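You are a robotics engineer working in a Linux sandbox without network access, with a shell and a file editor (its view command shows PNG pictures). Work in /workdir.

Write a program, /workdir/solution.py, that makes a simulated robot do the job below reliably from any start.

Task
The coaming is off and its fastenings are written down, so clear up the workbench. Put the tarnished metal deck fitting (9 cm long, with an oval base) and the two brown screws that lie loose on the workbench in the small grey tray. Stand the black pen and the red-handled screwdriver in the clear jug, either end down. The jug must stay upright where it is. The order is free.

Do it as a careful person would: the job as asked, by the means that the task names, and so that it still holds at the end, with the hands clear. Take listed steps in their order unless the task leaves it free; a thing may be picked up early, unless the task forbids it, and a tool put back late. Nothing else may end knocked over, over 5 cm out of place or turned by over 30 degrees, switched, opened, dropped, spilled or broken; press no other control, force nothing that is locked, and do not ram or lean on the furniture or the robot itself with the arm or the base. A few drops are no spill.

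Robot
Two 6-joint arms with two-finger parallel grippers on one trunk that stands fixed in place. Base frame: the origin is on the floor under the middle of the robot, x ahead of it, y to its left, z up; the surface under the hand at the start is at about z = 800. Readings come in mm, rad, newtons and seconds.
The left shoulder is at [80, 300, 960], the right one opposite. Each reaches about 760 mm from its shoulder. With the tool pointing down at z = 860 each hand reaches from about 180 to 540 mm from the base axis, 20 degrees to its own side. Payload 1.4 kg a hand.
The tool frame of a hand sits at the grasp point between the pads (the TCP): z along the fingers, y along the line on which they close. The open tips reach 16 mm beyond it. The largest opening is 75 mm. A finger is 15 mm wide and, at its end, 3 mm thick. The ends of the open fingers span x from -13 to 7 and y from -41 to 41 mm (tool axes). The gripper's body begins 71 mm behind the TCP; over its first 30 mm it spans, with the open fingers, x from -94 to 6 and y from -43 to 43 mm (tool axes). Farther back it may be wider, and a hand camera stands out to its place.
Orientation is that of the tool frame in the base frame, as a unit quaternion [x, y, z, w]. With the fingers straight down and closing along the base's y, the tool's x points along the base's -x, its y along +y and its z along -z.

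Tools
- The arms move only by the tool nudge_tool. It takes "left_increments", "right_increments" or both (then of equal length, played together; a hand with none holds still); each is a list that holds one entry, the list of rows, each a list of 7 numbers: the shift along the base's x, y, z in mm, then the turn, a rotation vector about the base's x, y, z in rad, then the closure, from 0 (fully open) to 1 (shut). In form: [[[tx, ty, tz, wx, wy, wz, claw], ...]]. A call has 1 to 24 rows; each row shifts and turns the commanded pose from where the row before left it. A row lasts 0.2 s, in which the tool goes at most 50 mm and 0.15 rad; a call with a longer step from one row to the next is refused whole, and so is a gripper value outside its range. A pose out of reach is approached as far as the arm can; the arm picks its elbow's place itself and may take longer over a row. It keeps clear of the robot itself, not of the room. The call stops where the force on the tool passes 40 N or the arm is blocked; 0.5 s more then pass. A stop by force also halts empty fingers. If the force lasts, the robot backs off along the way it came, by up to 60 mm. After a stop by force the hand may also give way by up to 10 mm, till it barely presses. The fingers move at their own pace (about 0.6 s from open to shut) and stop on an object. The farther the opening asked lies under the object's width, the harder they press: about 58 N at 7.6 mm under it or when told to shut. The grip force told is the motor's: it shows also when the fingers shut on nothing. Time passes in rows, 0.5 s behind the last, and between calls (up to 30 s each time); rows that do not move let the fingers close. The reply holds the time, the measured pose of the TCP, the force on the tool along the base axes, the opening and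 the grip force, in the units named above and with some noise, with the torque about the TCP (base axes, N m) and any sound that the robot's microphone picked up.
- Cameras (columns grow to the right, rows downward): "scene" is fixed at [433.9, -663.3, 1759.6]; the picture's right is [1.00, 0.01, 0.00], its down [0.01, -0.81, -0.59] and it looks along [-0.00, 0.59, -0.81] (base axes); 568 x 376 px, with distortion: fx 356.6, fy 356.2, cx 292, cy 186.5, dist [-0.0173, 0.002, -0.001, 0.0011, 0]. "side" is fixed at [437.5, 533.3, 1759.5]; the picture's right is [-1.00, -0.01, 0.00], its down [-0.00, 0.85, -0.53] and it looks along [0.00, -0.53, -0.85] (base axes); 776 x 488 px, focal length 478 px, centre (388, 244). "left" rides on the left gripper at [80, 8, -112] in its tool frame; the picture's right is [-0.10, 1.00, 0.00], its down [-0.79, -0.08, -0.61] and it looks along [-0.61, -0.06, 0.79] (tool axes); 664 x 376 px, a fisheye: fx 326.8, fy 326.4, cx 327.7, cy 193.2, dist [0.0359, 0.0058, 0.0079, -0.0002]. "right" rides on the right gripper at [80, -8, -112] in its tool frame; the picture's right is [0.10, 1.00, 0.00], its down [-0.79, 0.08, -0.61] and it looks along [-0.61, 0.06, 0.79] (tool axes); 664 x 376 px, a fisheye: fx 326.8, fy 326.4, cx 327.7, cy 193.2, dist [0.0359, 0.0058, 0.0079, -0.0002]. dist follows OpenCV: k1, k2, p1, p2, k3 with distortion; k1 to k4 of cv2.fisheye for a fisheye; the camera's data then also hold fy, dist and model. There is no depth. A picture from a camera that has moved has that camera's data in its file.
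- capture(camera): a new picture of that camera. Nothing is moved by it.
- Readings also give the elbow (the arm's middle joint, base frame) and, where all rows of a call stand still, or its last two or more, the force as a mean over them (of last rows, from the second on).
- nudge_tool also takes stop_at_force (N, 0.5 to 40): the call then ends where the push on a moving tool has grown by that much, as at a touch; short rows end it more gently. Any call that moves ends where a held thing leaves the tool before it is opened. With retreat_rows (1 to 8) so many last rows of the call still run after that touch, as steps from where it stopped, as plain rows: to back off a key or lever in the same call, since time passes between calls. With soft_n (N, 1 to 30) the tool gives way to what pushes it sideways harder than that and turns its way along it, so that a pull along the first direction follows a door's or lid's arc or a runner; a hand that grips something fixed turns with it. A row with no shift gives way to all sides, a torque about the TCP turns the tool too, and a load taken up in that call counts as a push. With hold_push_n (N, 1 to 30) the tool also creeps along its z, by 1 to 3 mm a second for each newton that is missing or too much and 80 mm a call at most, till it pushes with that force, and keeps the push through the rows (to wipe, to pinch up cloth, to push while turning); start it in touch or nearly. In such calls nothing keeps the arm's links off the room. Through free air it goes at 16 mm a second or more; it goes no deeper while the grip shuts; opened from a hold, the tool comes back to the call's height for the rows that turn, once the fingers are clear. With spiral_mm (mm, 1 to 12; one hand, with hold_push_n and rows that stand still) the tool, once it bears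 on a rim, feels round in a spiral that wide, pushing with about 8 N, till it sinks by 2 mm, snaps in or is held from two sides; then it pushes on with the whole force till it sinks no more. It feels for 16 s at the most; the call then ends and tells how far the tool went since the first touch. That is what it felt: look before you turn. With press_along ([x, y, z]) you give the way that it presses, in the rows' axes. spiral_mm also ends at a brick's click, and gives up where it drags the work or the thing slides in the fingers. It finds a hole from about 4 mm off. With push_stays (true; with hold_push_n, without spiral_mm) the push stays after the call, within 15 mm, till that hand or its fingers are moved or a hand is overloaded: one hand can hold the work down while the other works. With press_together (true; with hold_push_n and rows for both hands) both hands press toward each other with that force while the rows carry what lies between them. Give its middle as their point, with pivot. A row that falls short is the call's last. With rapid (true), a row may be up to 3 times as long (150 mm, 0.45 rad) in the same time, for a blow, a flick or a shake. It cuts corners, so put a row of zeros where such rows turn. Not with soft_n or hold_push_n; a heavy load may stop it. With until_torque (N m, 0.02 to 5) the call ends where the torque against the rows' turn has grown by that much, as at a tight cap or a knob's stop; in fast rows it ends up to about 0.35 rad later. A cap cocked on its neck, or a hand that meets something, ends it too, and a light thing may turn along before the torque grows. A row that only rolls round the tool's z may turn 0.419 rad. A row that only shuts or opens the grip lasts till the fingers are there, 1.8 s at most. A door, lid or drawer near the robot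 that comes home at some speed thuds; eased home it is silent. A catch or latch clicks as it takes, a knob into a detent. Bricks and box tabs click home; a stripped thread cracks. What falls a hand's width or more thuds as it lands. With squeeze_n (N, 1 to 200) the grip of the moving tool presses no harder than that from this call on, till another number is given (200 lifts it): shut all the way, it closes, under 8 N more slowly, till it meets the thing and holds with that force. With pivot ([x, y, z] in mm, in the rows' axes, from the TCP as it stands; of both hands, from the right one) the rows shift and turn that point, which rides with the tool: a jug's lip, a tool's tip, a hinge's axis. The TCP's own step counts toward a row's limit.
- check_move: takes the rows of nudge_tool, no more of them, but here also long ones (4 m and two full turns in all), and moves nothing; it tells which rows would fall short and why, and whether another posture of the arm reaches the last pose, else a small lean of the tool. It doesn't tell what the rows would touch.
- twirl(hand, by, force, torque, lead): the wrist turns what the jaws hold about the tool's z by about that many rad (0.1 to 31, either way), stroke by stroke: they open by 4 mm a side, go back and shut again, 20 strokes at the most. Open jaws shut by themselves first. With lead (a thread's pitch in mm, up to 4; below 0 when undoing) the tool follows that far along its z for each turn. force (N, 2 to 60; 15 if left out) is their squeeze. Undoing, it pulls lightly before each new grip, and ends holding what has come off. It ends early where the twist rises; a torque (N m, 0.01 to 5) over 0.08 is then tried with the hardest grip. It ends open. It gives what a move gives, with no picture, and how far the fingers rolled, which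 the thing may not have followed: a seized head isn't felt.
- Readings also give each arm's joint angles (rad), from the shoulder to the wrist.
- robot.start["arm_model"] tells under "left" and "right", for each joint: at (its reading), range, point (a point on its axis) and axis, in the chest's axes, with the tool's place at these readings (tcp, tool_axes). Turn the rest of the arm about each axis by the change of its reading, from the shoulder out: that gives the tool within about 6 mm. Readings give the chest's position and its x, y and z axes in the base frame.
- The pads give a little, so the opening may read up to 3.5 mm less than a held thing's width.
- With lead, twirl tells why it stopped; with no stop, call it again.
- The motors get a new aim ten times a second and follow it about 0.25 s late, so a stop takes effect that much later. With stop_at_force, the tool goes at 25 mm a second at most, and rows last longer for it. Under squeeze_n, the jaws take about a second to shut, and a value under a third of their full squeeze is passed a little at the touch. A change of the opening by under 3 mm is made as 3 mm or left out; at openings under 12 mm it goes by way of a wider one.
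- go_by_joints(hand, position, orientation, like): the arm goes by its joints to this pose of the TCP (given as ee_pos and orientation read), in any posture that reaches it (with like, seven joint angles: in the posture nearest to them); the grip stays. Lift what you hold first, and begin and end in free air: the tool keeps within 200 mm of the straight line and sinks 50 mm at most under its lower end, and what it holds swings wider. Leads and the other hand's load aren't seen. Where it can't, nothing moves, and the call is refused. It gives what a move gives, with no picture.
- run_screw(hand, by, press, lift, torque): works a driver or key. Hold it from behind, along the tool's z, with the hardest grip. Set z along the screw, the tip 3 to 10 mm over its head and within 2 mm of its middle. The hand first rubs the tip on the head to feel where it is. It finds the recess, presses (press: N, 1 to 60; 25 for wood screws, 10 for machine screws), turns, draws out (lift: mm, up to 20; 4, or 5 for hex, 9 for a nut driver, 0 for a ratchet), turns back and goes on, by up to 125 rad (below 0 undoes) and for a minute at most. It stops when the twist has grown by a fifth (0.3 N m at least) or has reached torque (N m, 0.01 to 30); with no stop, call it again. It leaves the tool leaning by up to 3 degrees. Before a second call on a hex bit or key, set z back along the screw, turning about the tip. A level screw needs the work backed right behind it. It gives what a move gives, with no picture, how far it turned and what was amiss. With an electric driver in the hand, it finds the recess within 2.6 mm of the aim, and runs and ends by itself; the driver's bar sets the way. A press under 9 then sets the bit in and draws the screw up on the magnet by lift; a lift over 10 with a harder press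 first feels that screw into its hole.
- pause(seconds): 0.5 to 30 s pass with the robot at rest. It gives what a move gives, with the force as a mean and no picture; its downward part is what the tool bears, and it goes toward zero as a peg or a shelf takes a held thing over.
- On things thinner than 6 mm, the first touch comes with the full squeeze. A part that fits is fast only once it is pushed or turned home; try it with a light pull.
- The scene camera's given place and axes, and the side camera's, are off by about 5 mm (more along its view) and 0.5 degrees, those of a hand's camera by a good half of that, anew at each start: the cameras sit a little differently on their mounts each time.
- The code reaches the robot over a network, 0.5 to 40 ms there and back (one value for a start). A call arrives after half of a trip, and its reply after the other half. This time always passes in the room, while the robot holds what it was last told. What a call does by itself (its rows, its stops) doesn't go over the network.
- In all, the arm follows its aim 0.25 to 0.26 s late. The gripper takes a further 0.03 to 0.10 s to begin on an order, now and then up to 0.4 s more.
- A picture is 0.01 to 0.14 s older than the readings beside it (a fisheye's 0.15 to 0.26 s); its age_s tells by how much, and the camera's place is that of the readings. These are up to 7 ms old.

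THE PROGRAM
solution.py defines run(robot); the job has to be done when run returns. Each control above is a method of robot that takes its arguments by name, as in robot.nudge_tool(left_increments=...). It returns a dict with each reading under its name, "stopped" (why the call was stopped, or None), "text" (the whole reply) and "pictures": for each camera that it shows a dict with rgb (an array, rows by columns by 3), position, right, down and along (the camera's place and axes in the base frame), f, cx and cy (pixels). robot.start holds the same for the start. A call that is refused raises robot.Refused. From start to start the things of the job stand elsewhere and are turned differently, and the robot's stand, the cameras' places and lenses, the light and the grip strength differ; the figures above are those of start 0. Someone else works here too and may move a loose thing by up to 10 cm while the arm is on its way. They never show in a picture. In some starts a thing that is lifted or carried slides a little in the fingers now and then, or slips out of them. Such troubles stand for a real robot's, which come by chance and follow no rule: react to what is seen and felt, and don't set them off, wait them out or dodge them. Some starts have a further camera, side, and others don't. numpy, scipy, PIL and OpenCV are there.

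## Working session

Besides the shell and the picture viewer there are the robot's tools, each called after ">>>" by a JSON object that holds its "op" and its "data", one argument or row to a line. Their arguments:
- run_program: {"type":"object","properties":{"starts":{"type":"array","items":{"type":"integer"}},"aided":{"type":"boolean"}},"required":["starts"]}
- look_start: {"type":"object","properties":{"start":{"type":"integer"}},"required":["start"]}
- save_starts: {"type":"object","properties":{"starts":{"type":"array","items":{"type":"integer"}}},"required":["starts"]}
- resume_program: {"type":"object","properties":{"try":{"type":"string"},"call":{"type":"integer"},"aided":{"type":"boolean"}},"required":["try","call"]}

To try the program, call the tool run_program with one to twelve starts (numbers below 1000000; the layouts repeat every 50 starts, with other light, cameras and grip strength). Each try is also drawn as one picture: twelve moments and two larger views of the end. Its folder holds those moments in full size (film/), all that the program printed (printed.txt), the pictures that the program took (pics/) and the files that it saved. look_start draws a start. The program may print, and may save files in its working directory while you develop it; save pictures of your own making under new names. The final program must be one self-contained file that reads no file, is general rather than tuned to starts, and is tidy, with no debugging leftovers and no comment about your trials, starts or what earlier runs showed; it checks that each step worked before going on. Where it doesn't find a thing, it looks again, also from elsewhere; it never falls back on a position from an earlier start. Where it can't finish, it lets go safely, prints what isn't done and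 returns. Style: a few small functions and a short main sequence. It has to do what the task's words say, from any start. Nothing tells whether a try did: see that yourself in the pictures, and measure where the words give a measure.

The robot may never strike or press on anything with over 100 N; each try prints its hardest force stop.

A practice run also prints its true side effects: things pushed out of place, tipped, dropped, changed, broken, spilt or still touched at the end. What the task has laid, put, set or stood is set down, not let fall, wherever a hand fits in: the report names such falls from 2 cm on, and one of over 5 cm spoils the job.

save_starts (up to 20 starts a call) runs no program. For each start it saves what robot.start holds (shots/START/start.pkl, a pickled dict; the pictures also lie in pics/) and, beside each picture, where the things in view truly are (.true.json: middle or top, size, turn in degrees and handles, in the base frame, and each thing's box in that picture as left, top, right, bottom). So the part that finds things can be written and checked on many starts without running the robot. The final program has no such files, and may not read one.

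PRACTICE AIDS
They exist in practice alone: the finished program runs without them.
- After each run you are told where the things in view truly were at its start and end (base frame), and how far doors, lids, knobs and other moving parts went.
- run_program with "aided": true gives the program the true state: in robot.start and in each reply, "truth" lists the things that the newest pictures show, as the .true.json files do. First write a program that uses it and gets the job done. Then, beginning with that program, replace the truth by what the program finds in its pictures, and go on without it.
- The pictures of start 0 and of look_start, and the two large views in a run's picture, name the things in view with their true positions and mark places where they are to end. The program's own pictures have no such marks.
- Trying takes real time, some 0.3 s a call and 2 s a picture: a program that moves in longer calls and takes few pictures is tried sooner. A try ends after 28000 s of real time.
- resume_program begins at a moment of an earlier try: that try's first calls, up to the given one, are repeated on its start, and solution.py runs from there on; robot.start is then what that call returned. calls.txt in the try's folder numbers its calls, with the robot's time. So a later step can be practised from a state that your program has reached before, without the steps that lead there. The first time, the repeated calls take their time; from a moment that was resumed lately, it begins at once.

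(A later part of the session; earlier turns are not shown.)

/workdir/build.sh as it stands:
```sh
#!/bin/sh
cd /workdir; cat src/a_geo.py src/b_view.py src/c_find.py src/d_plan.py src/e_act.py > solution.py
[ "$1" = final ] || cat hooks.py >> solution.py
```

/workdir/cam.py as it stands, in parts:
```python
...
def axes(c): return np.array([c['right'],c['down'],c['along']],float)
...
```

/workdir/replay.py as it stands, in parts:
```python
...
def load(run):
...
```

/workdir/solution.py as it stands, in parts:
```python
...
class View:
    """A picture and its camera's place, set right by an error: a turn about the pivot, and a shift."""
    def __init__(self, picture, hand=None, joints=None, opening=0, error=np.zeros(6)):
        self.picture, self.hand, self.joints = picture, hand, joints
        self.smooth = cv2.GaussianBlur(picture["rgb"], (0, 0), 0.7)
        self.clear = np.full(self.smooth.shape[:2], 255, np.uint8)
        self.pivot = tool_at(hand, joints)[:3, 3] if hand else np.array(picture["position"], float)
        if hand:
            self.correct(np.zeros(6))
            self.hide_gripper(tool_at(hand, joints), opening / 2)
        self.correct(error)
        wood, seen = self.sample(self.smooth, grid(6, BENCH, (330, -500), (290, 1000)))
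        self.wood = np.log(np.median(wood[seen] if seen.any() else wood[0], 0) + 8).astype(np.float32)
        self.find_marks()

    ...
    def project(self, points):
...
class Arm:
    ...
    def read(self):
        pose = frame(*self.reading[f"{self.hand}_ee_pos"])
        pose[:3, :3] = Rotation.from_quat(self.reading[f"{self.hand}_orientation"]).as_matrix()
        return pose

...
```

```bash
cd /workdir; cp -r src cache2/src_036; ./build.sh final; wc solution.py; awk 'length>120' solution.py; python3 -m pyflakes solution.py 2>&1 | head; python3 - <<'E'
import ast,sys
src=open('solution.py').read()
t=ast.parse(src)
names=[n.id for n in ast.walk(t) if isinstance(n,ast.Name) and isinstance(n.ctx,ast.Load)]+[n.attr for n in ast.walk(t) if isinstance(n,ast.Attribute) and isinstance(n.ctx,ast.Load)]
for n in ast.walk(t):
    if isinstance(n,(ast.FunctionDef,ast.ClassDef)) and n.name not in names and not n.name.startswith('__'): print('unused',n.name)
    if isinstance(n,(ast.Import,ast.ImportFrom)):
        for a in n.names:
            nm=a.asname or a.name
            if nm not in names: print('unused import',nm)
for n in t.body:
    if isinstance(n,ast.Assign):
        for x in ast.walk(n.targets[0]):
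            if isinstance(x,ast.Name) and x.id not in names: print('unused const',x.id)
E
grep -n "truth\|open(\|pickle\|start[0-9]" solution.py
```

```text
 1088  7053 55490 solution.py
python3.13: No module named pyflakes
unused run
```

>>> {"op": "run_program", "data": {
  "starts": [400,402,411,415,420,425,426,427,431,433,435,437],
  "aided": false
}}

```text
start 400: the program ran to its end; ended at 410 s after 218 calls; force stops 0; side effects: none; picture: runs/036_start400/film.png
truly, at the start (base frame, mm): red screwdriver middle [463.0, -376.0, 813.0], turned -88.0 degrees; measuring jug middle [609.0, -3.0, 872.0], turned 96.0 degrees; black pen middle [584.0, -155.0, 806.0], turned 165.0 degrees; old bronze screw middle [432.0, 45.0, 805.0], turned 44.0 degrees; screw tray middle [431.0, 309.0, 816.0], turned 89.0 degrees; old bronze screw middle [362.0, 337.0, 805.0], turned 71.0 degrees; fairlead middle [644.0, 199.0, 820.0], turned -139.0 degrees; wooden wedge middle [620.0, 390.0, 809.0], turned -180.0 degrees; spare pack release button middle [523.0, -340.0, 825.0], slid to -0.0 (shut 0.0, open 4.0); wooden wedge middle [620.0, 436.0, 809.0], turned -180.0 degrees; battery charger middle [610.0, -485.0, 824.0], turned 90.0 degrees; battery charger plug middle [595.0, -648.0, 875.0], turned -180.0 degrees; wooden wedge middle [620.0, 482.0, 809.0], turned -180.0 degrees; battery charger cord middle [608.0, -607.0, 811.0]; battery pack middle [580.0, -340.0, 822.0], turned 180.0 degrees; aft toe rail middle [738.0, 343.0, 819.0], turned 90.0 degrees
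truly, at the end (base frame, mm): red screwdriver middle [642.0, -15.0, 869.0], turned 168.0 degrees; measuring jug middle [610.0, -3.0, 872.0], turned 96.0 degrees; black pen middle [625.0, 9.0, 867.0], turned 61.0 degrees; old bronze screw middle [421.0, 343.0, 808.0], turned 179.0 degrees; screw tray middle [431.0, 306.0, 816.0], turned 89.0 degrees; old bronze screw middle [431.0, 334.0, 811.0], turned 62.0 degrees; fairlead middle [435.0, 305.0, 824.0], turned -114.0 degrees; spare pack release button middle [523.0, -340.0, 825.0], slid to -0.0 (shut 0.0, open 4.0); battery pack middle [580.0, -340.0, 822.0], turned 180.0 degrees; wooden wedge middle [620.0, 436.0, 809.0], turned -180.0 degrees; battery charger middle [610.0, -485.0, 824.0], turned 90.0 degrees; wooden wedge middle [620.0, 482.0, 809.0], turned -180.0 degrees; wooden wedge middle [620.0, 390.0, 809.0], turned -180.0 degrees; battery charger plug middle [595.0, -648.0, 875.0], turned -180.0 degrees; battery charger cord middle [608.0, -607.0, 811.0]
truly, parts that move: spare pack release button slides from 0 (shut) to 4 (open) mm: -0 at the start, -0 to -0 on the way, -0 at the end

start 402: the program ran to its end; ended at 413 s after 226 calls; force stops 0; side effects: none; picture: runs/036_start402/film.png
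truly, at the start (base frame, mm): red screwdriver middle [363.0, -170.0, 813.0], turned 112.0 degrees; measuring jug middle [526.0, -149.0, 872.0], turned 170.0 degrees; black pen middle [382.0, -294.0, 806.0], turned -159.0 degrees; old bronze screw middle [486.0, -55.0, 805.0], turned 2.0 degrees; screw tray middle [363.0, 163.0, 816.0], turned 53.0 degrees; old bronze screw middle [383.0, 29.0, 805.0], turned -97.0 degrees; fairlead middle [617.0, 30.0, 820.0], turned 94.0 degrees; spare pack release button middle [473.0, -440.0, 825.0], slid to -0.0 (shut 0.0, open 4.0); wooden wedge middle [570.0, 290.0, 809.0], turned -180.0 degrees; wooden wedge middle [570.0, 336.0, 809.0], turned -180.0 degrees; wooden wedge middle [570.0, 382.0, 809.0], turned -180.0 degrees; battery pack middle [530.0, -440.0, 822.0], turned 180.0 degrees; aft toe rail middle [688.0, 243.0, 819.0], turned 90.0 degrees; forward toe rail middle [688.0, -402.0, 819.0], turned 90.0 degrees; battery charger middle [560.0, -585.0, 824.0], turned 90.0 degrees; sanding block middle [755.0, 260.0, 815.0], turned 92.0 degrees
truly, at the end (base frame, mm): red screwdriver middle [573.0, -160.0, 868.0], turned -177.0 degrees; measuring jug middle [526.0, -149.0, 872.0], turned 170.0 degrees; black pen middle [555.0, -126.0, 867.0], turned 59.0 degrees; old bronze screw middle [321.0, 266.0, 811.0], turned 50.0 degrees; screw tray middle [315.0, 233.0, 816.0], turned 52.0 degrees; old bronze screw middle [328.0, 272.0, 808.0], turned -32.0 degrees; fairlead middle [326.0, 235.0, 824.0], turned -151.0 degrees; spare pack release button middle [473.0, -440.0, 825.0], slid to -0.0 (shut 0.0, open 4.0); battery pack middle [530.0, -440.0, 822.0], turned 180.0 degrees; wooden wedge middle [570.0, 382.0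, 809.0], turned -180.0 degrees; wooden wedge middle [570.0, 336.0, 809.0], turned -180.0 degrees; battery charger middle [560.0, -585.0, 824.0], turned 90.0 degrees; wooden wedge middle [570.0, 290.0, 809.0], turned -180.0 degrees; battery charger plug middle [545.0, -748.0, 875.0], turned -180.0 degrees; battery charger cord middle [558.0, -707.0, 811.0]; forward toe rail middle [688.0, -402.0, 819.0], turned 90.0 degrees
truly, parts that move: spare pack release button slides from 0 (shut) to 4 (open) mm: -0 at the start, -0 to -0 on the way, -0 at the end

start 411: the program ran to its end; ended at 393 s after 214 calls; force stops 0; side effects: none; picture: runs/036_start411/film.png
truly, at the start (base frame, mm): red screwdriver middle [399.0, -242.0, 813.0], turned 159.0 degrees; measuring jug middle [613.0, 40.0, 872.0], turned 80.0 degrees; black pen middle [499.0, -229.0, 806.0], turned 94.0 degrees; old bronze screw middle [419.0, 39.0, 805.0], turned -9.0 degrees; screw tray middle [457.0, 275.0, 816.0], turned -79.0 degrees; old bronze screw middle [397.0, 132.0, 805.0], turned -169.0 degrees; fairlead middle [660.0, 211.0, 820.0], turned -55.0 degrees; spare pack release button middle [523.0, -340.0, 825.0], slid to -0.0 (shut 0.0, open 4.0); battery pack middle [580.0, -340.0, 822.0], turned 180.0 degrees; wooden wedge middle [620.0, 390.0, 809.0], turned -180.0 degrees; wooden wedge middle [620.0, 436.0, 809.0], turned -180.0 degrees; battery charger middle [610.0, -485.0, 824.0], turned 90.0 degrees; wooden wedge middle [620.0, 482.0, 809.0], turned -180.0 degrees; forward toe rail middle [738.0, -302.0, 819.0], turned 90.0 degrees; aft toe rail middle [738.0, 343.0, 819.0], turned 90.0 degrees; battery charger cord middle [608.0, -607.0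, 811.0]
truly, at the end (base frame, mm): red screwdriver middle [638.0, 4.0, 870.0], turned 136.0 degrees; measuring jug middle [613.0, 40.0, 872.0], turned 80.0 degrees; black pen middle [628.0, 54.0, 868.0], turned 59.0 degrees; old bronze screw middle [429.0, 320.0, 807.0], turned 7.0 degrees; screw tray middle [459.0, 272.0, 816.0], turned -79.0 degrees; old bronze screw middle [441.0, 304.0, 808.0], turned -172.0 degrees; fairlead middle [463.0, 259.0, 824.0], turned -67.0 degrees; spare pack release button middle [523.0, -340.0, 825.0], slid to -0.0 (shut 0.0, open 4.0); battery pack middle [580.0, -340.0, 822.0], turned 180.0 degrees; battery charger middle [610.0, -485.0, 824.0], turned 90.0 degrees; wooden wedge middle [620.0, 436.0, 809.0], turned -180.0 degrees; wooden wedge middle [620.0, 390.0, 809.0], turned -180.0 degrees; wooden wedge middle [620.0, 482.0, 809.0], turned -180.0 degrees; battery charger plug middle [595.0, -648.0, 875.0], turned -180.0 degrees; battery charger cord middle [608.0, -607.0, 811.0]
truly, parts that move: spare pack release button slides from 0 (shut) to 4 (open) mm: -0 at the start, -0 to -0 on the way, -0 at the end

start 415: the program ran to its end; ended at 421 s after 223 calls; force stops 0; side effects: none; picture: runs/036_start415/film.png
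truly, at the start (base frame, mm): red screwdriver middle [403.0, -255.0, 813.0], turned 10.0 degrees; measuring jug middle [549.0, -64.0, 872.0], turned -5.0 degrees; black pen middle [569.0, -308.0, 806.0], turned 91.0 degrees; old bronze screw middle [366.0, -8.0, 805.0], turned -114.0 degrees; screw tray middle [462.0, 162.0, 816.0], turned 132.0 degrees; old bronze screw middle [277.0, 151.0, 805.0], turned -104.0 degrees; fairlead middle [601.0, 167.0, 820.0], turned 100.0 degrees; spare pack release button middle [473.0, -440.0, 825.0], slid to -0.0 (shut 0.0, open 4.0); wooden wedge middle [570.0, 290.0, 809.0], turned -180.0 degrees; wooden wedge middle [570.0, 336.0, 809.0], turned -180.0 degrees; wooden wedge middle [570.0, 382.0, 809.0], turned -180.0 degrees; battery pack middle [530.0, -440.0, 822.0], turned 180.0 degrees; aft toe rail middle [688.0, 243.0, 819.0], turned 90.0 degrees; forward toe rail middle [688.0, -402.0, 819.0], turned 90.0 degrees; battery charger middle [560.0, -585.0, 824.0], turned 90.0 degrees; sanding block middle [755.0, 260.0, 815.0], turned 92.0 degrees
truly, at the end (base frame, mm): red screwdriver middle [545.0, -36.0, 869.0], turned -109.0 degrees; measuring jug middle [549.0, -64.0, 872.0], turned -5.0 degrees; black pen middle [560.0, -74.0, 867.0], turned -23.0 degrees; old bronze screw middle [391.0, 143.0, 808.0], turned 41.0 degrees; screw tray middle [422.0, 128.0, 816.0], turned 133.0 degrees; old bronze screw middle [370.0, 138.0, 808.0], turned -66.0 degrees; fairlead middle [433.0, 122.0, 824.0], turned 108.0 degrees; battery pack middle [530.0, -440.0, 822.0], turned 180.0 degrees; wooden wedge middle [570.0, 382.0, 809.0], turned -180.0 degrees; wooden wedge middle [570.0, 336.0, 809.0], turned -180.0 degrees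; battery charger middle [560.0, -585.0, 824.0], turned 90.0 degrees; wooden wedge middle [570.0, 290.0, 809.0], turned -180.0 degrees; battery charger plug middle [545.0, -748.0, 875.0], turned -180.0 degrees; battery charger cord middle [558.0, -707.0, 811.0]; forward toe rail middle [688.0, -402.0, 819.0], turned 90.0 degrees
truly, parts that move: spare pack release button slides from 0 (shut) to 4 (open) mm: -0 at the start, -0 to -0 on the way, -0 at the end

start 420: the program ran to its end; ended at 452 s after 240 calls; force stops 0; side effects: none; picture: runs/036_start420/film.png
truly, at the start (base frame, mm): red screwdriver middle [528.0, -172.0, 813.0], turned 167.0 degrees; measuring jug middle [623.0, 19.0, 872.0], turned 106.0 degrees; black pen middle [531.0, -237.0, 806.0], turned -8.0 degrees; old bronze screw middle [433.0, 195.0, 805.0], turned 122.0 degrees; screw tray middle [475.0, 361.0, 816.0], turned -87.0 degrees; old bronze screw middle [523.0, 164.0, 805.0], turned -128.0 degrees; fairlead middle [628.0, 180.0, 820.0], turned -59.0 degrees; spare pack release button middle [523.0, -340.0, 825.0], slid to -0.0 (shut 0.0, open 4.0); battery pack middle [580.0, -340.0, 822.0], turned 180.0 degrees; wooden wedge middle [620.0, 390.0, 809.0], turned -180.0 degrees; wooden wedge middle [620.0, 436.0, 809.0], turned -180.0 degrees; wooden wedge middle [620.0, 482.0, 809.0], turned -180.0 degrees; battery charger middle [610.0, -485.0, 824.0], turned 90.0 degrees; aft toe rail middle [738.0, 343.0, 819.0], turned 90.0 degrees; forward toe rail middle [738.0, -302.0, 819.0], turned 90.0 degrees; battery charger cord middle [608.0, -607.0, 811.0]
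truly, at the end (base frame, mm): red screwdriver middle [634.0, -25.0, 868.0], turned 110.0 degrees; measuring jug middle [623.0, 19.0, 872.0], turned 106.0 degrees; black pen middle [659.0, 3.0, 868.0], turned -5.0 degrees; old bronze screw middle [463.0, 401.0, 807.0], turned 168.0 degrees; screw tray middle [474.0, 360.0, 816.0], turned -87.0 degrees; fairlead middle [473.0, 369.0, 829.0], turned 85.0 degrees; spare pack release button middle [523.0, -340.0, 825.0], slid to -0.0 (shut 0.0, open 4.0); battery pack middle [580.0, -340.0, 822.0], turned 180.0 degrees; battery charger middle [610.0, -485.0, 824.0], turned 90.0 degrees; wooden wedge middle [620.0, 436.0, 809.0], turned -180.0 degrees; wooden wedge middle [620.0, 482.0, 809.0], turned -180.0 degrees; wooden wedge middle [620.0, 390.0, 809.0], turned -180.0 degrees; battery charger plug middle [595.0, -648.0, 875.0], turned -180.0 degrees; battery charger cord middle [608.0, -607.0, 811.0]
truly, parts that move: spare pack release button slides from 0 (shut) to 4 (open) mm: -0 at the start, -0 to -0 on the way, -0 at the end

start 425: the program ran to its end; ended at 403 s after 217 calls; force stops 0; side effects: none; picture: runs/036_start425/film.png
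truly, at the start (base frame, mm): red screwdriver middle [431.0, -181.0, 813.0], turned -74.0 degrees; measuring jug middle [495.0, 0.0, 872.0], turned 0.0 degrees; black pen middle [354.0, -293.0, 806.0], turned -105.0 degrees; old bronze screw middle [390.0, 84.0, 805.0], turned 5.0 degrees; screw tray middle [407.0, 245.0, 816.0], turned 79.0 degrees; old bronze screw middle [301.0, 161.0, 805.0], turned -23.0 degrees; fairlead middle [523.0, 187.0, 820.0], turned -67.0 degrees; spare pack release button middle [423.0, -340.0, 825.0], slid to -0.0 (shut 0.0, open 4.0); battery pack middle [480.0, -340.0, 822.0], turned 180.0 degrees; wooden wedge middle [520.0, 390.0, 809.0], turned -180.0 degrees; wooden wedge middle [520.0, 436.0, 809.0], turned -180.0 degrees; battery charger middle [510.0, -485.0, 824.0], turned 90.0 degrees; wooden wedge middle [520.0, 482.0, 809.0], turned -180.0 degrees; forward toe rail middle [638.0, -302.0, 819.0], turned 90.0 degrees; aft toe rail middle [638.0, 343.0, 819.0], turned 90.0 degrees; sanding block middle [705.0, 360.0, 815.0], turned 92.0 degrees
truly, at the end (base frame, mm): red screwdriver middle [488.0, -27.0, 869.0], turned 103.0 degrees; measuring jug middle [495.0, 0.0, 872.0], turned 0.0 degrees; black pen middle [480.0, 30.0, 867.0], turned 87.0 degrees; old bronze screw middle [375.0, 280.0, 809.0], turned 75.0 degrees; screw tray middle [406.0, 240.0, 816.0], turned 79.0 degrees; old bronze screw middle [397.0, 279.0, 808.0], turned -4.0 degrees; fairlead middle [415.0, 233.0, 824.0], turned 77.0 degrees; spare pack release button middle [423.0, -340.0, 825.0], slid to -0.0 (shut 0.0, open 4.0); battery pack middle [480.0, -340.0, 822.0], turned 180.0 degrees; battery charger middle [510.0, -485.0, 824.0],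 turned 90.0 degrees; wooden wedge middle [520.0, 436.0, 809.0], turned -180.0 degrees; wooden wedge middle [520.0, 482.0, 809.0], turned -180.0 degrees; wooden wedge middle [520.0, 390.0, 809.0], turned -180.0 degrees; battery charger plug middle [495.0, -648.0, 875.0], turned -180.0 degrees; battery charger cord middle [508.0, -607.0, 811.0]; green extension plug middle [557.0, -702.0, 875.0], turned 90.0 degrees
truly, parts that move: spare pack release button slides from 0 (shut) to 4 (open) mm: -0 at the start, -0 to -0 on the way, -0 at the end

start 426: the program ran to its end; ended at 404 s after 218 calls; force stops 0; side effects: none; picture: runs/036_start426/film.png
truly, at the start (base frame, mm): red screwdriver middle [389.0, -45.0, 813.0], turned 111.0 degrees; measuring jug middle [539.0, -96.0, 872.0], turned -93.0 degrees; black pen middle [542.0, -244.0, 806.0], turned -152.0 degrees; old bronze screw middle [450.0, 61.0, 805.0], turned -108.0 degrees; screw tray middle [398.0, 264.0, 816.0], turned -93.0 degrees; old bronze screw middle [315.0, 143.0, 805.0], turned 52.0 degrees; fairlead middle [550.0, 85.0, 820.0], turned 117.0 degrees; spare pack release button middle [423.0, -390.0, 825.0], slid to -0.0 (shut 0.0, open 4.0); wooden wedge middle [520.0, 340.0, 809.0], turned -180.0 degrees; battery pack middle [480.0, -390.0, 822.0], turned 180.0 degrees; wooden wedge middle [520.0, 386.0, 809.0], turned -180.0 degrees; wooden wedge middle [520.0, 432.0, 809.0], turned -180.0 degrees; aft toe rail middle [638.0, 293.0, 819.0], turned 90.0 degrees; forward toe rail middle [638.0, -352.0, 819.0], turned 90.0 degrees; battery charger middle [510.0, -535.0, 824.0], turned 90.0 degrees; sanding block middle [705.0, 310.0, 815.0], turned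 92.0 degrees
truly, at the end (base frame, mm): red screwdriver middle [543.0, -53.0, 867.0], turned -90.0 degrees; measuring jug middle [539.0, -95.0, 872.0], turned -93.0 degrees; black pen middle [568.0, -93.0, 867.0], turned -19.0 degrees; old bronze screw middle [389.0, 289.0, 808.0], turned -179.0 degrees; screw tray middle [398.0, 255.0, 816.0], turned -93.0 degrees; old bronze screw middle [387.0, 268.0, 808.0], turned -6.0 degrees; fairlead middle [392.0, 257.0, 830.0], turned -84.0 degrees; spare pack release button middle [423.0, -390.0, 825.0], slid to -0.0 (shut 0.0, open 4.0); battery pack middle [480.0, -390.0, 822.0], turned 180.0 degrees; wooden wedge middle [520.0, 432.0, 809.0], turned -180.0 degrees; wooden wedge middle [520.0, 386.0, 809.0], turned -180.0 degrees; battery charger middle [510.0, -535.0, 824.0], turned 90.0 degrees; wooden wedge middle [520.0, 340.0, 809.0], turned -180.0 degrees; battery charger plug middle [495.0, -698.0, 875.0], turned -180.0 degrees; battery charger cord middle [508.0, -657.0, 811.0]; forward toe rail middle [638.0, -352.0, 819.0], turned 90.0 degrees
truly, parts that move: spare pack release button slides from 0 (shut) to 4 (open) mm: -0 at the start, -0 to -0 on the way, -0 at the end

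start 427: the program ran to its end; ended at 426 s after 232 calls; force stops 0; side effects: none; picture: runs/036_start427/film.png
truly, at the start (base frame, mm): red screwdriver middle [437.0, -143.0, 813.0], turned -89.0 degrees; measuring jug middle [545.0, 0.0, 872.0], turned 0.0 degrees; black pen middle [565.0, -97.0, 806.0], turned -9.0 degrees; old bronze screw middle [353.0, 215.0, 805.0], turned 78.0 degrees; screw tray middle [536.0, 269.0, 816.0], turned -17.0 degrees; old bronze screw middle [255.0, 343.0, 805.0], turned -49.0 degrees; fairlead middle [464.0, 131.0, 820.0], turned 127.0 degrees; spare pack release button middle [473.0, -340.0, 825.0], slid to -0.0 (shut 0.0, open 4.0); battery pack middle [530.0, -340.0, 822.0], turned 180.0 degrees; wooden wedge middle [570.0, 390.0, 809.0], turned -180.0 degrees; wooden wedge middle [570.0, 436.0, 809.0], turned -180.0 degrees; wooden wedge middle [570.0, 482.0, 809.0], turned -180.0 degrees; battery charger middle [560.0, -485.0, 824.0], turned 90.0 degrees; aft toe rail middle [688.0, 343.0, 819.0], turned 90.0 degrees; forward toe rail middle [688.0, -302.0, 819.0], turned 90.0 degrees; battery charger cord middle [558.0, -607.0, 811.0]
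truly, at the end (base frame, mm): red screwdriver middle [540.0, 28.0, 869.0], turned -106.0 degrees; measuring jug middle [545.0, 0.0, 872.0], turned 0.0 degrees; black pen middle [562.0, -3.0, 867.0], turned 1.0 degrees; screw tray middle [537.0, 272.0, 816.0], turned -17.0 degrees; old bronze screw middle [510.0, 259.0, 809.0], turned 70.0 degrees; fairlead middle [542.0, 277.0, 824.0], turned 137.0 degrees; spare pack release button middle [473.0, -340.0, 825.0], slid to -0.0 (shut 0.0, open 4.0); battery pack middle [530.0, -340.0, 822.0], turned 180.0 degrees; wooden wedge middle [570.0, 436.0, 809.0], turned -180.0 degrees; wooden wedge middle [570.0, 482.0, 809.0], turned -180.0 degrees; wooden wedge middle [570.0, 390.0, 809.0], turned -180.0 degrees; battery charger middle [560.0, -485.0, 824.0], turned 90.0 degrees; battery charger plug middle [545.0, -648.0, 875.0], turned -180.0 degrees; battery charger cord middle [558.0, -607.0, 811.0]; aft toe rail middle [688.0, 343.0, 819.0], turned 90.0 degrees
truly, parts that move: spare pack release button slides from 0 (shut) to 4 (open) mm: -0 at the start, -0 to -0 on the way, -0 at the end
the fitting isn't in the fingers

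start 431: the program ran to its end; ended at 405 s after 218 calls; force stops 0; side effects: none; picture: runs/036_start431/film.png
truly, at the start (base frame, mm): red screwdriver middle [376.0, -401.0, 813.0], turned -48.0 degrees; measuring jug middle [414.0, -143.0, 872.0], turned 73.0 degrees; black pen middle [534.0, -303.0, 806.0], turned 85.0 degrees; old bronze screw middle [427.0, 1.0, 805.0], turned 3.0 degrees; screw tray middle [416.0, 242.0, 816.0], turned 7.0 degrees; old bronze screw middle [343.0, 54.0, 805.0], turned -49.0 degrees; fairlead middle [588.0, 23.0, 820.0], turned 29.0 degrees; spare pack release button middle [473.0, -440.0, 825.0], slid to -0.0 (shut 0.0, open 4.0); wooden wedge middle [570.0, 290.0, 809.0], turned -180.0 degrees; wooden wedge middle [570.0, 336.0, 809.0], turned -180.0 degrees; wooden wedge middle [570.0, 382.0, 809.0], turned -180.0 degrees; battery pack middle [530.0, -440.0, 822.0], turned 180.0 degrees; aft toe rail middle [688.0, 243.0, 819.0], turned 90.0 degrees; forward toe rail middle [688.0, -402.0, 819.0], turned 90.0 degrees; battery charger middle [560.0, -585.0, 824.0], turned 90.0 degrees; sanding block middle [755.0, 260.0, 815.0], turned 92.0 degrees
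truly, at the end (base frame, mm): red screwdriver middle [417.0, -131.0, 869.0], turned -116.0 degrees; measuring jug middle [414.0, -143.0, 872.0], turned 73.0 degrees; black pen middle [437.0, -174.0, 868.0], turned -38.0 degrees; old bronze screw middle [440.0, 265.0, 812.0], turned -66.0 degrees; screw tray middle [413.0, 241.0, 816.0], turned 7.0 degrees; fairlead middle [405.0, 237.0, 824.0], turned -15.0 degrees; spare pack release button middle [473.0, -440.0, 825.0], slid to -0.0 (shut 0.0, open 4.0); battery pack middle [530.0, -440.0, 822.0], turned 180.0 degrees; wooden wedge middle [570.0, 382.0, 809.0], turned -180.0 degrees; wooden wedge middle [570.0, 336.0, 809.0], turned -180.0 degrees; wooden wedge middle [570.0, 290.0, 809.0], turned -180.0 degrees; battery charger middle [560.0, -585.0, 824.0], turned 90.0 degrees; battery charger plug middle [545.0, -748.0, 875.0], turned -180.0 degrees; battery charger cord middle [558.0, -707.0, 811.0]; forward toe rail middle [688.0, -402.0, 819.0], turned 90.0 degrees
truly, parts that move: spare pack release button slides from 0 (shut) to 4 (open) mm: -0 at the start, -0 to -0 on the way, -0 at the end

start 433: the program ran to its end; ended at 375 s after 214 calls; force stops 0; side effects: none; picture: runs/036_start433/film.png
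truly, at the start (base frame, mm): red screwdriver middle [378.0, -311.0, 813.0], turned -106.0 degrees; measuring jug middle [519.0, -32.0, 872.0], turned -86.0 degrees; black pen middle [566.0, -220.0, 806.0], turned 25.0 degrees; old bronze screw middle [302.0, 154.0, 805.0], turned -21.0 degrees; screw tray middle [480.0, 260.0, 816.0], turned 90.0 degrees; old bronze screw middle [374.0, 177.0, 805.0], turned -132.0 degrees; fairlead middle [594.0, 276.0, 820.0], turned 132.0 degrees; spare pack release button middle [473.0, -340.0, 825.0], slid to -0.0 (shut 0.0, open 4.0); battery pack middle [530.0, -340.0, 822.0], turned 180.0 degrees; wooden wedge middle [570.0, 390.0, 809.0], turned -180.0 degrees; wooden wedge middle [570.0, 436.0, 809.0], turned -180.0 degrees; wooden wedge middle [570.0, 482.0, 809.0], turned -180.0 degrees; battery charger middle [560.0, -485.0, 824.0], turned 90.0 degrees; forward toe rail middle [688.0, -302.0, 819.0], turned 90.0 degrees; aft toe rail middle [688.0, 343.0, 819.0], turned 90.0 degrees; battery charger cord middle [558.0, -607.0, 811.0]
truly, at the end (base frame, mm): red screwdriver middle [546.0, -17.0, 869.0], turned 173.0 degrees; measuring jug middle [519.0, -32.0, 872.0], turned -86.0 degrees; black pen middle [526.0, 15.0, 867.0], turned 74.0 degrees; old bronze screw middle [463.0, 279.0, 807.0], turned 4.0 degrees; screw tray middle [481.0, 256.0, 816.0], turned 90.0 degrees; old bronze screw middle [463.0, 292.0, 808.0], turned -178.0 degrees; fairlead middle [482.0, 248.0, 824.0], turned -126.0 degrees; spare pack release button middle [473.0, -340.0, 825.0], slid to -0.0 (shut 0.0, open 4.0); battery pack middle [530.0, -340.0, 822.0], turned 180.0 degrees; wooden wedge middle [570.0, 436.0, 809.0], turned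 -180.0 degrees; battery charger middle [560.0, -485.0, 824.0], turned 90.0 degrees; wooden wedge middle [570.0, 482.0, 809.0], turned -180.0 degrees; wooden wedge middle [570.0, 390.0, 809.0], turned -180.0 degrees; battery charger plug middle [545.0, -648.0, 875.0], turned -180.0 degrees; battery charger cord middle [558.0, -607.0, 811.0]; green extension plug middle [607.0, -702.0, 875.0], turned 90.0 degrees
truly, parts that move: spare pack release button slides from 0 (shut) to 4 (open) mm: -0 at the start, -0 to -0 on the way, -0 at the end

start 435: the program ran to its end; ended at 394 s after 216 calls; force stops 0; side effects: none; picture: runs/036_start435/film.png
truly, at the start (base frame, mm): red screwdriver middle [362.0, -340.0, 813.0], turned -172.0 degrees; measuring jug middle [595.0, -50.0, 872.0], turned 0.0 degrees; black pen middle [631.0, -215.0, 806.0], turned -152.0 degrees; old bronze screw middle [422.0, 2.0, 805.0], turned -61.0 degrees; screw tray middle [474.0, 329.0, 816.0], turned 165.0 degrees; old bronze screw middle [406.0, 45.0, 805.0], turned 165.0 degrees; fairlead middle [624.0, 247.0, 820.0], turned 136.0 degrees; spare pack release button middle [523.0, -390.0, 825.0], slid to -0.0 (shut 0.0, open 4.0); battery pack middle [580.0, -390.0, 822.0], turned 180.0 degrees; wooden wedge middle [620.0, 340.0, 809.0], turned -180.0 degrees; wooden wedge middle [620.0, 386.0, 809.0], turned -180.0 degrees; wooden wedge middle [620.0, 432.0, 809.0], turned -180.0 degrees; battery charger middle [610.0, -535.0, 824.0], turned 90.0 degrees; aft toe rail middle [738.0, 293.0, 819.0], turned 90.0 degrees; forward toe rail middle [738.0, -352.0, 819.0], turned 90.0 degrees; sanding block middle [805.0, 310.0, 815.0], turned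 92.0 degrees
truly, at the end (base frame, mm): red screwdriver middle [607.0, -57.0, 869.0], turned 157.0 degrees; measuring jug middle [595.0, -50.0, 872.0], turned 0.0 degrees; black pen middle [593.0, -20.0, 869.0], turned 73.0 degrees; old bronze screw middle [436.0, 328.0, 807.0], turned -13.0 degrees; screw tray middle [478.0, 330.0, 816.0], turned 166.0 degrees; old bronze screw middle [439.0, 326.0, 812.0], turned -104.0 degrees; fairlead middle [495.0, 330.0, 824.0], turned 135.0 degrees; spare pack release button middle [523.0, -390.0, 825.0], slid to -0.0 (shut 0.0, open 4.0); battery pack middle [580.0, -390.0, 822.0], turned 180.0 degrees; wooden wedge middle [620.0, 432.0, 809.0], turned -180.0 degrees; wooden wedge middle [620.0, 386.0, 809.0], turned -180.0 degrees; battery charger middle [610.0, -535.0, 824.0], turned 90.0 degrees; wooden wedge middle [620.0, 340.0, 809.0], turned -180.0 degrees; battery charger plug middle [595.0, -698.0, 875.0], turned -180.0 degrees; battery charger cord middle [608.0, -657.0, 811.0]
truly, parts that move: spare pack release button slides from 0 (shut) to 4 (open) mm: -0 at the start, -0 to -0 on the way, -0 at the end

start 437: the program ran to its end; ended at 438 s after 241 calls; force stops 0; side effects: none; picture: runs/036_start437/film.png
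truly, at the start (base frame, mm): red screwdriver middle [423.0, -231.0, 813.0], turned -71.0 degrees; measuring jug middle [451.0, -39.0, 872.0], turned 9.0 degrees; black pen middle [543.0, -244.0, 806.0], turned -44.0 degrees; old bronze screw middle [363.0, 72.0, 805.0], turned 147.0 degrees; screw tray middle [332.0, 184.0, 816.0], turned -97.0 degrees; old bronze screw middle [290.0, 324.0, 805.0], turned -15.0 degrees; fairlead middle [522.0, 152.0, 820.0], turned 112.0 degrees; spare pack release button middle [423.0, -390.0, 825.0], slid to -0.0 (shut 0.0, open 4.0); wooden wedge middle [520.0, 340.0, 809.0], turned -180.0 degrees; battery pack middle [480.0, -390.0, 822.0], turned 180.0 degrees; wooden wedge middle [520.0, 386.0, 809.0], turned -180.0 degrees; wooden wedge middle [520.0, 432.0, 809.0], turned -180.0 degrees; aft toe rail middle [638.0, 293.0, 819.0], turned 90.0 degrees; forward toe rail middle [638.0, -352.0, 819.0], turned 90.0 degrees; battery charger middle [510.0, -535.0, 824.0], turned 90.0 degrees; sanding block middle [705.0, 310.0, 815.0], turned 92.0 degrees
truly, at the end (base frame, mm): red screwdriver middle [441.0, -7.0, 870.0], turned -133.0 degrees; measuring jug middle [452.0, -39.0, 872.0], turned 9.0 degrees; black pen middle [466.0, -38.0, 866.0], turned 20.0 degrees; old bronze screw middle [326.0, 215.0, 808.0], turned -180.0 degrees; screw tray middle [331.0, 174.0, 816.0], turned -97.0 degrees; old bronze screw middle [317.0, 189.0, 810.0], turned -15.0 degrees; fairlead middle [339.0, 167.0, 830.0], turned 91.0 degrees; spare pack release button middle [423.0, -390.0, 825.0], slid to -0.0 (shut 0.0, open 4.0); battery pack middle [480.0, -390.0, 822.0], turned 180.0 degrees; wooden wedge middle [520.0, 432.0, 809.0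], turned -180.0 degrees; wooden wedge middle [520.0, 386.0, 809.0], turned -180.0 degrees; battery charger middle [510.0, -535.0, 824.0], turned 90.0 degrees; wooden wedge middle [520.0, 340.0, 809.0], turned -180.0 degrees; battery charger plug middle [495.0, -698.0, 875.0], turned -180.0 degrees; battery charger cord middle [508.0, -657.0, 811.0]; forward toe rail middle [638.0, -352.0, 819.0], turned 90.0 degrees
truly, parts that move: spare pack release button slides from 0 (shut) to 4 (open) mm: -0 at the start, -0 to -0 on the way, -0 at the end
```

```bash
cd /workdir; ls runs/036_start420 runs/036_start420/pics runs/036_start420/film; cat runs/036_start4*/printed.txt
```

```text
runs/036_start420:
calls.txt
film
film.png
pics
printed.txt
solution.py

runs/036_start420/film:
00_0s.png
01_25s.png
02_43s.png
03_85s.png
04_107s.png
05_130s.png
06_169s.png
07_204s.png
08_260s.png
09_336s.png
10_400s.png
11_452s.png

runs/036_start420/pics:
000_left.json
000_left.png
000_right.json
000_right.png
000_scene.json
000_scene.png
000_side.json
000_side.png
009_left.json
009_left.png
012_left.json
012_left.png
016_left.json
016_left.png
019_left.json
019_left.png
023_left.json
023_left.png
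027_right.json
027_right.png
030_right.json
030_right.png
034_right.json
034_right.png
037_right.json
037_right.png
041_right.json
041_right.png
042_scene.json
042_scene.png
043_side.json
043_side.png
047_left.json
047_left.png
064_left.json
064_left.png
079_left.json
079_left.png
095_left.json
095_left.png
109_left.json
109_left.png
124_left.json
124_left.png
140_right.json
140_right.png
166_left.json
166_left.png
180_left.json
180_left.png
195_right.json
195_right.png
218_left.json
218_left.png
233_left.json
233_left.png
246_left.json
246_left.png
250_left.json
250_left.png
253_left.json
253_left.png
256_left.json
256_left.png
259_left.json
259_left.png
262_right.json
262_right.png
265_right.json
265_right.png
268_right.json
268_right.png
272_right.json
272_right.png
275_right.json
275_right.png
276_scene.json
276_scene.png
277_side.json
277_side.png
the fitting isn't in the fingers
```

View /workdir/runs/036_start420/film.png

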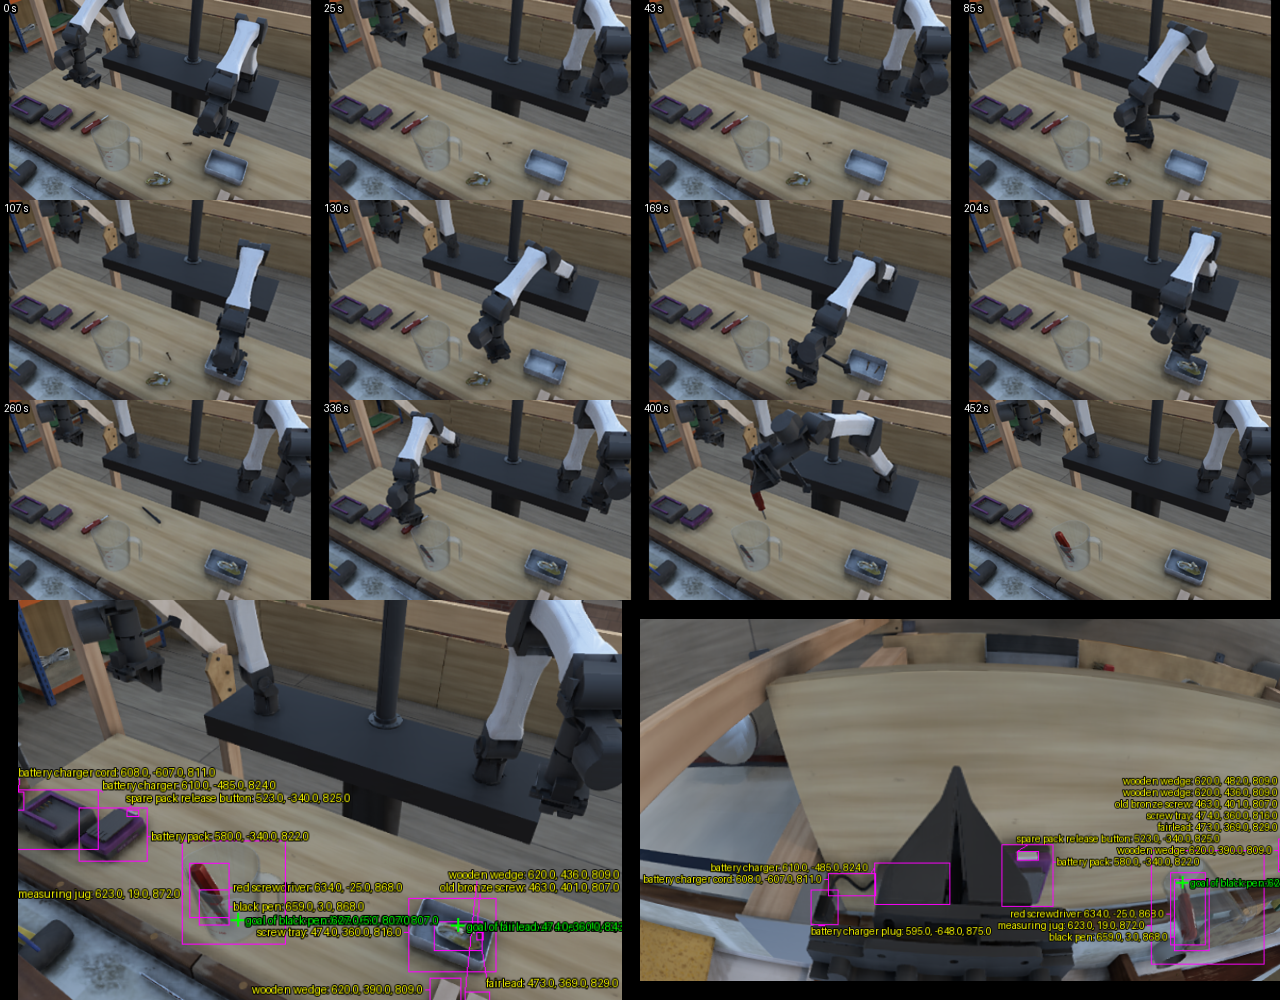

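```bash
cd /workdir; export OMP_NUM_THREADS=1 OPENBLAS_NUM_THREADS=1; cat > crop.py <<'E'
"""crop.py RUN:x,y ... -> v/a.png : crops round (x,y,810) from the pictures that show it best."""
import sys,json,glob,numpy as np,cv2,types
import solution as S
rows=[]
for a in sys.argv[1:]:
    run,p=a.split(':'); P=np.array([*map(float,p.split(','))]+[810.0])[:3]
    c=[]
    for f in sorted(glob.glob(f'runs/{run}/pics/*.json')):
        d=json.load(open(f)); im=cv2.imread(f[:-5]+'.png')
        v=types.SimpleNamespace(picture=d,eye=np.array(d['position']),axes=np.array([d[k] for k in('right','down','along')]))
        px=S.View.project(v,P[None])[0]; dist=np.linalg.norm(P-v.eye)
        h,w=im.shape[:2]
        if not(30<px[0]<w-30 and 30<px[1]<h-30) or (P-v.eye)@v.axes[2]<0: continue
        r=int(95*d['f']/dist)
        pad=cv2.copyMakeBorder(im,r,r,r,r,0)
        t=cv2.resize(pad[int(px[1]):int(px[1])+2*r,int(px[0]):int(px[0])+2*r],(300,300),interpolation=cv2.INTER_CUBIC)
        n=f.split('/')[-1][:-5]
        cv2.putText(t,run[-3:]+' '+n,(3,14),0,.5,(0,255,255),1)
        c.append((int(n[:3]),dist,t))
    last=max(int(f.split('/')[-1][:3]) for f in glob.glob(f'runs/{run}/pics/*.json'))
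    mid=[x for x in c if 45<x[0]<last-36 and x[1]<420]
    end=sorted([x for x in c if x[0]>=last-36],key=lambda x:x[1])[:3]
    pick=([mid[min(2,len(mid)-1)],mid[-1]] if mid else [])+end
    ts=[x[2] for x in pick][-5:]; ts+=[np.zeros((300,300,3),np.uint8)]*(5-len(ts))
    rows.append(np.hstack(ts))
cv2.imwrite('v/a.png',np.vstack(rows))
E
python3 crop.py 036_start420:474,360 036_start427:537,272 036_start431:413,241
```

```text
(no output)
```

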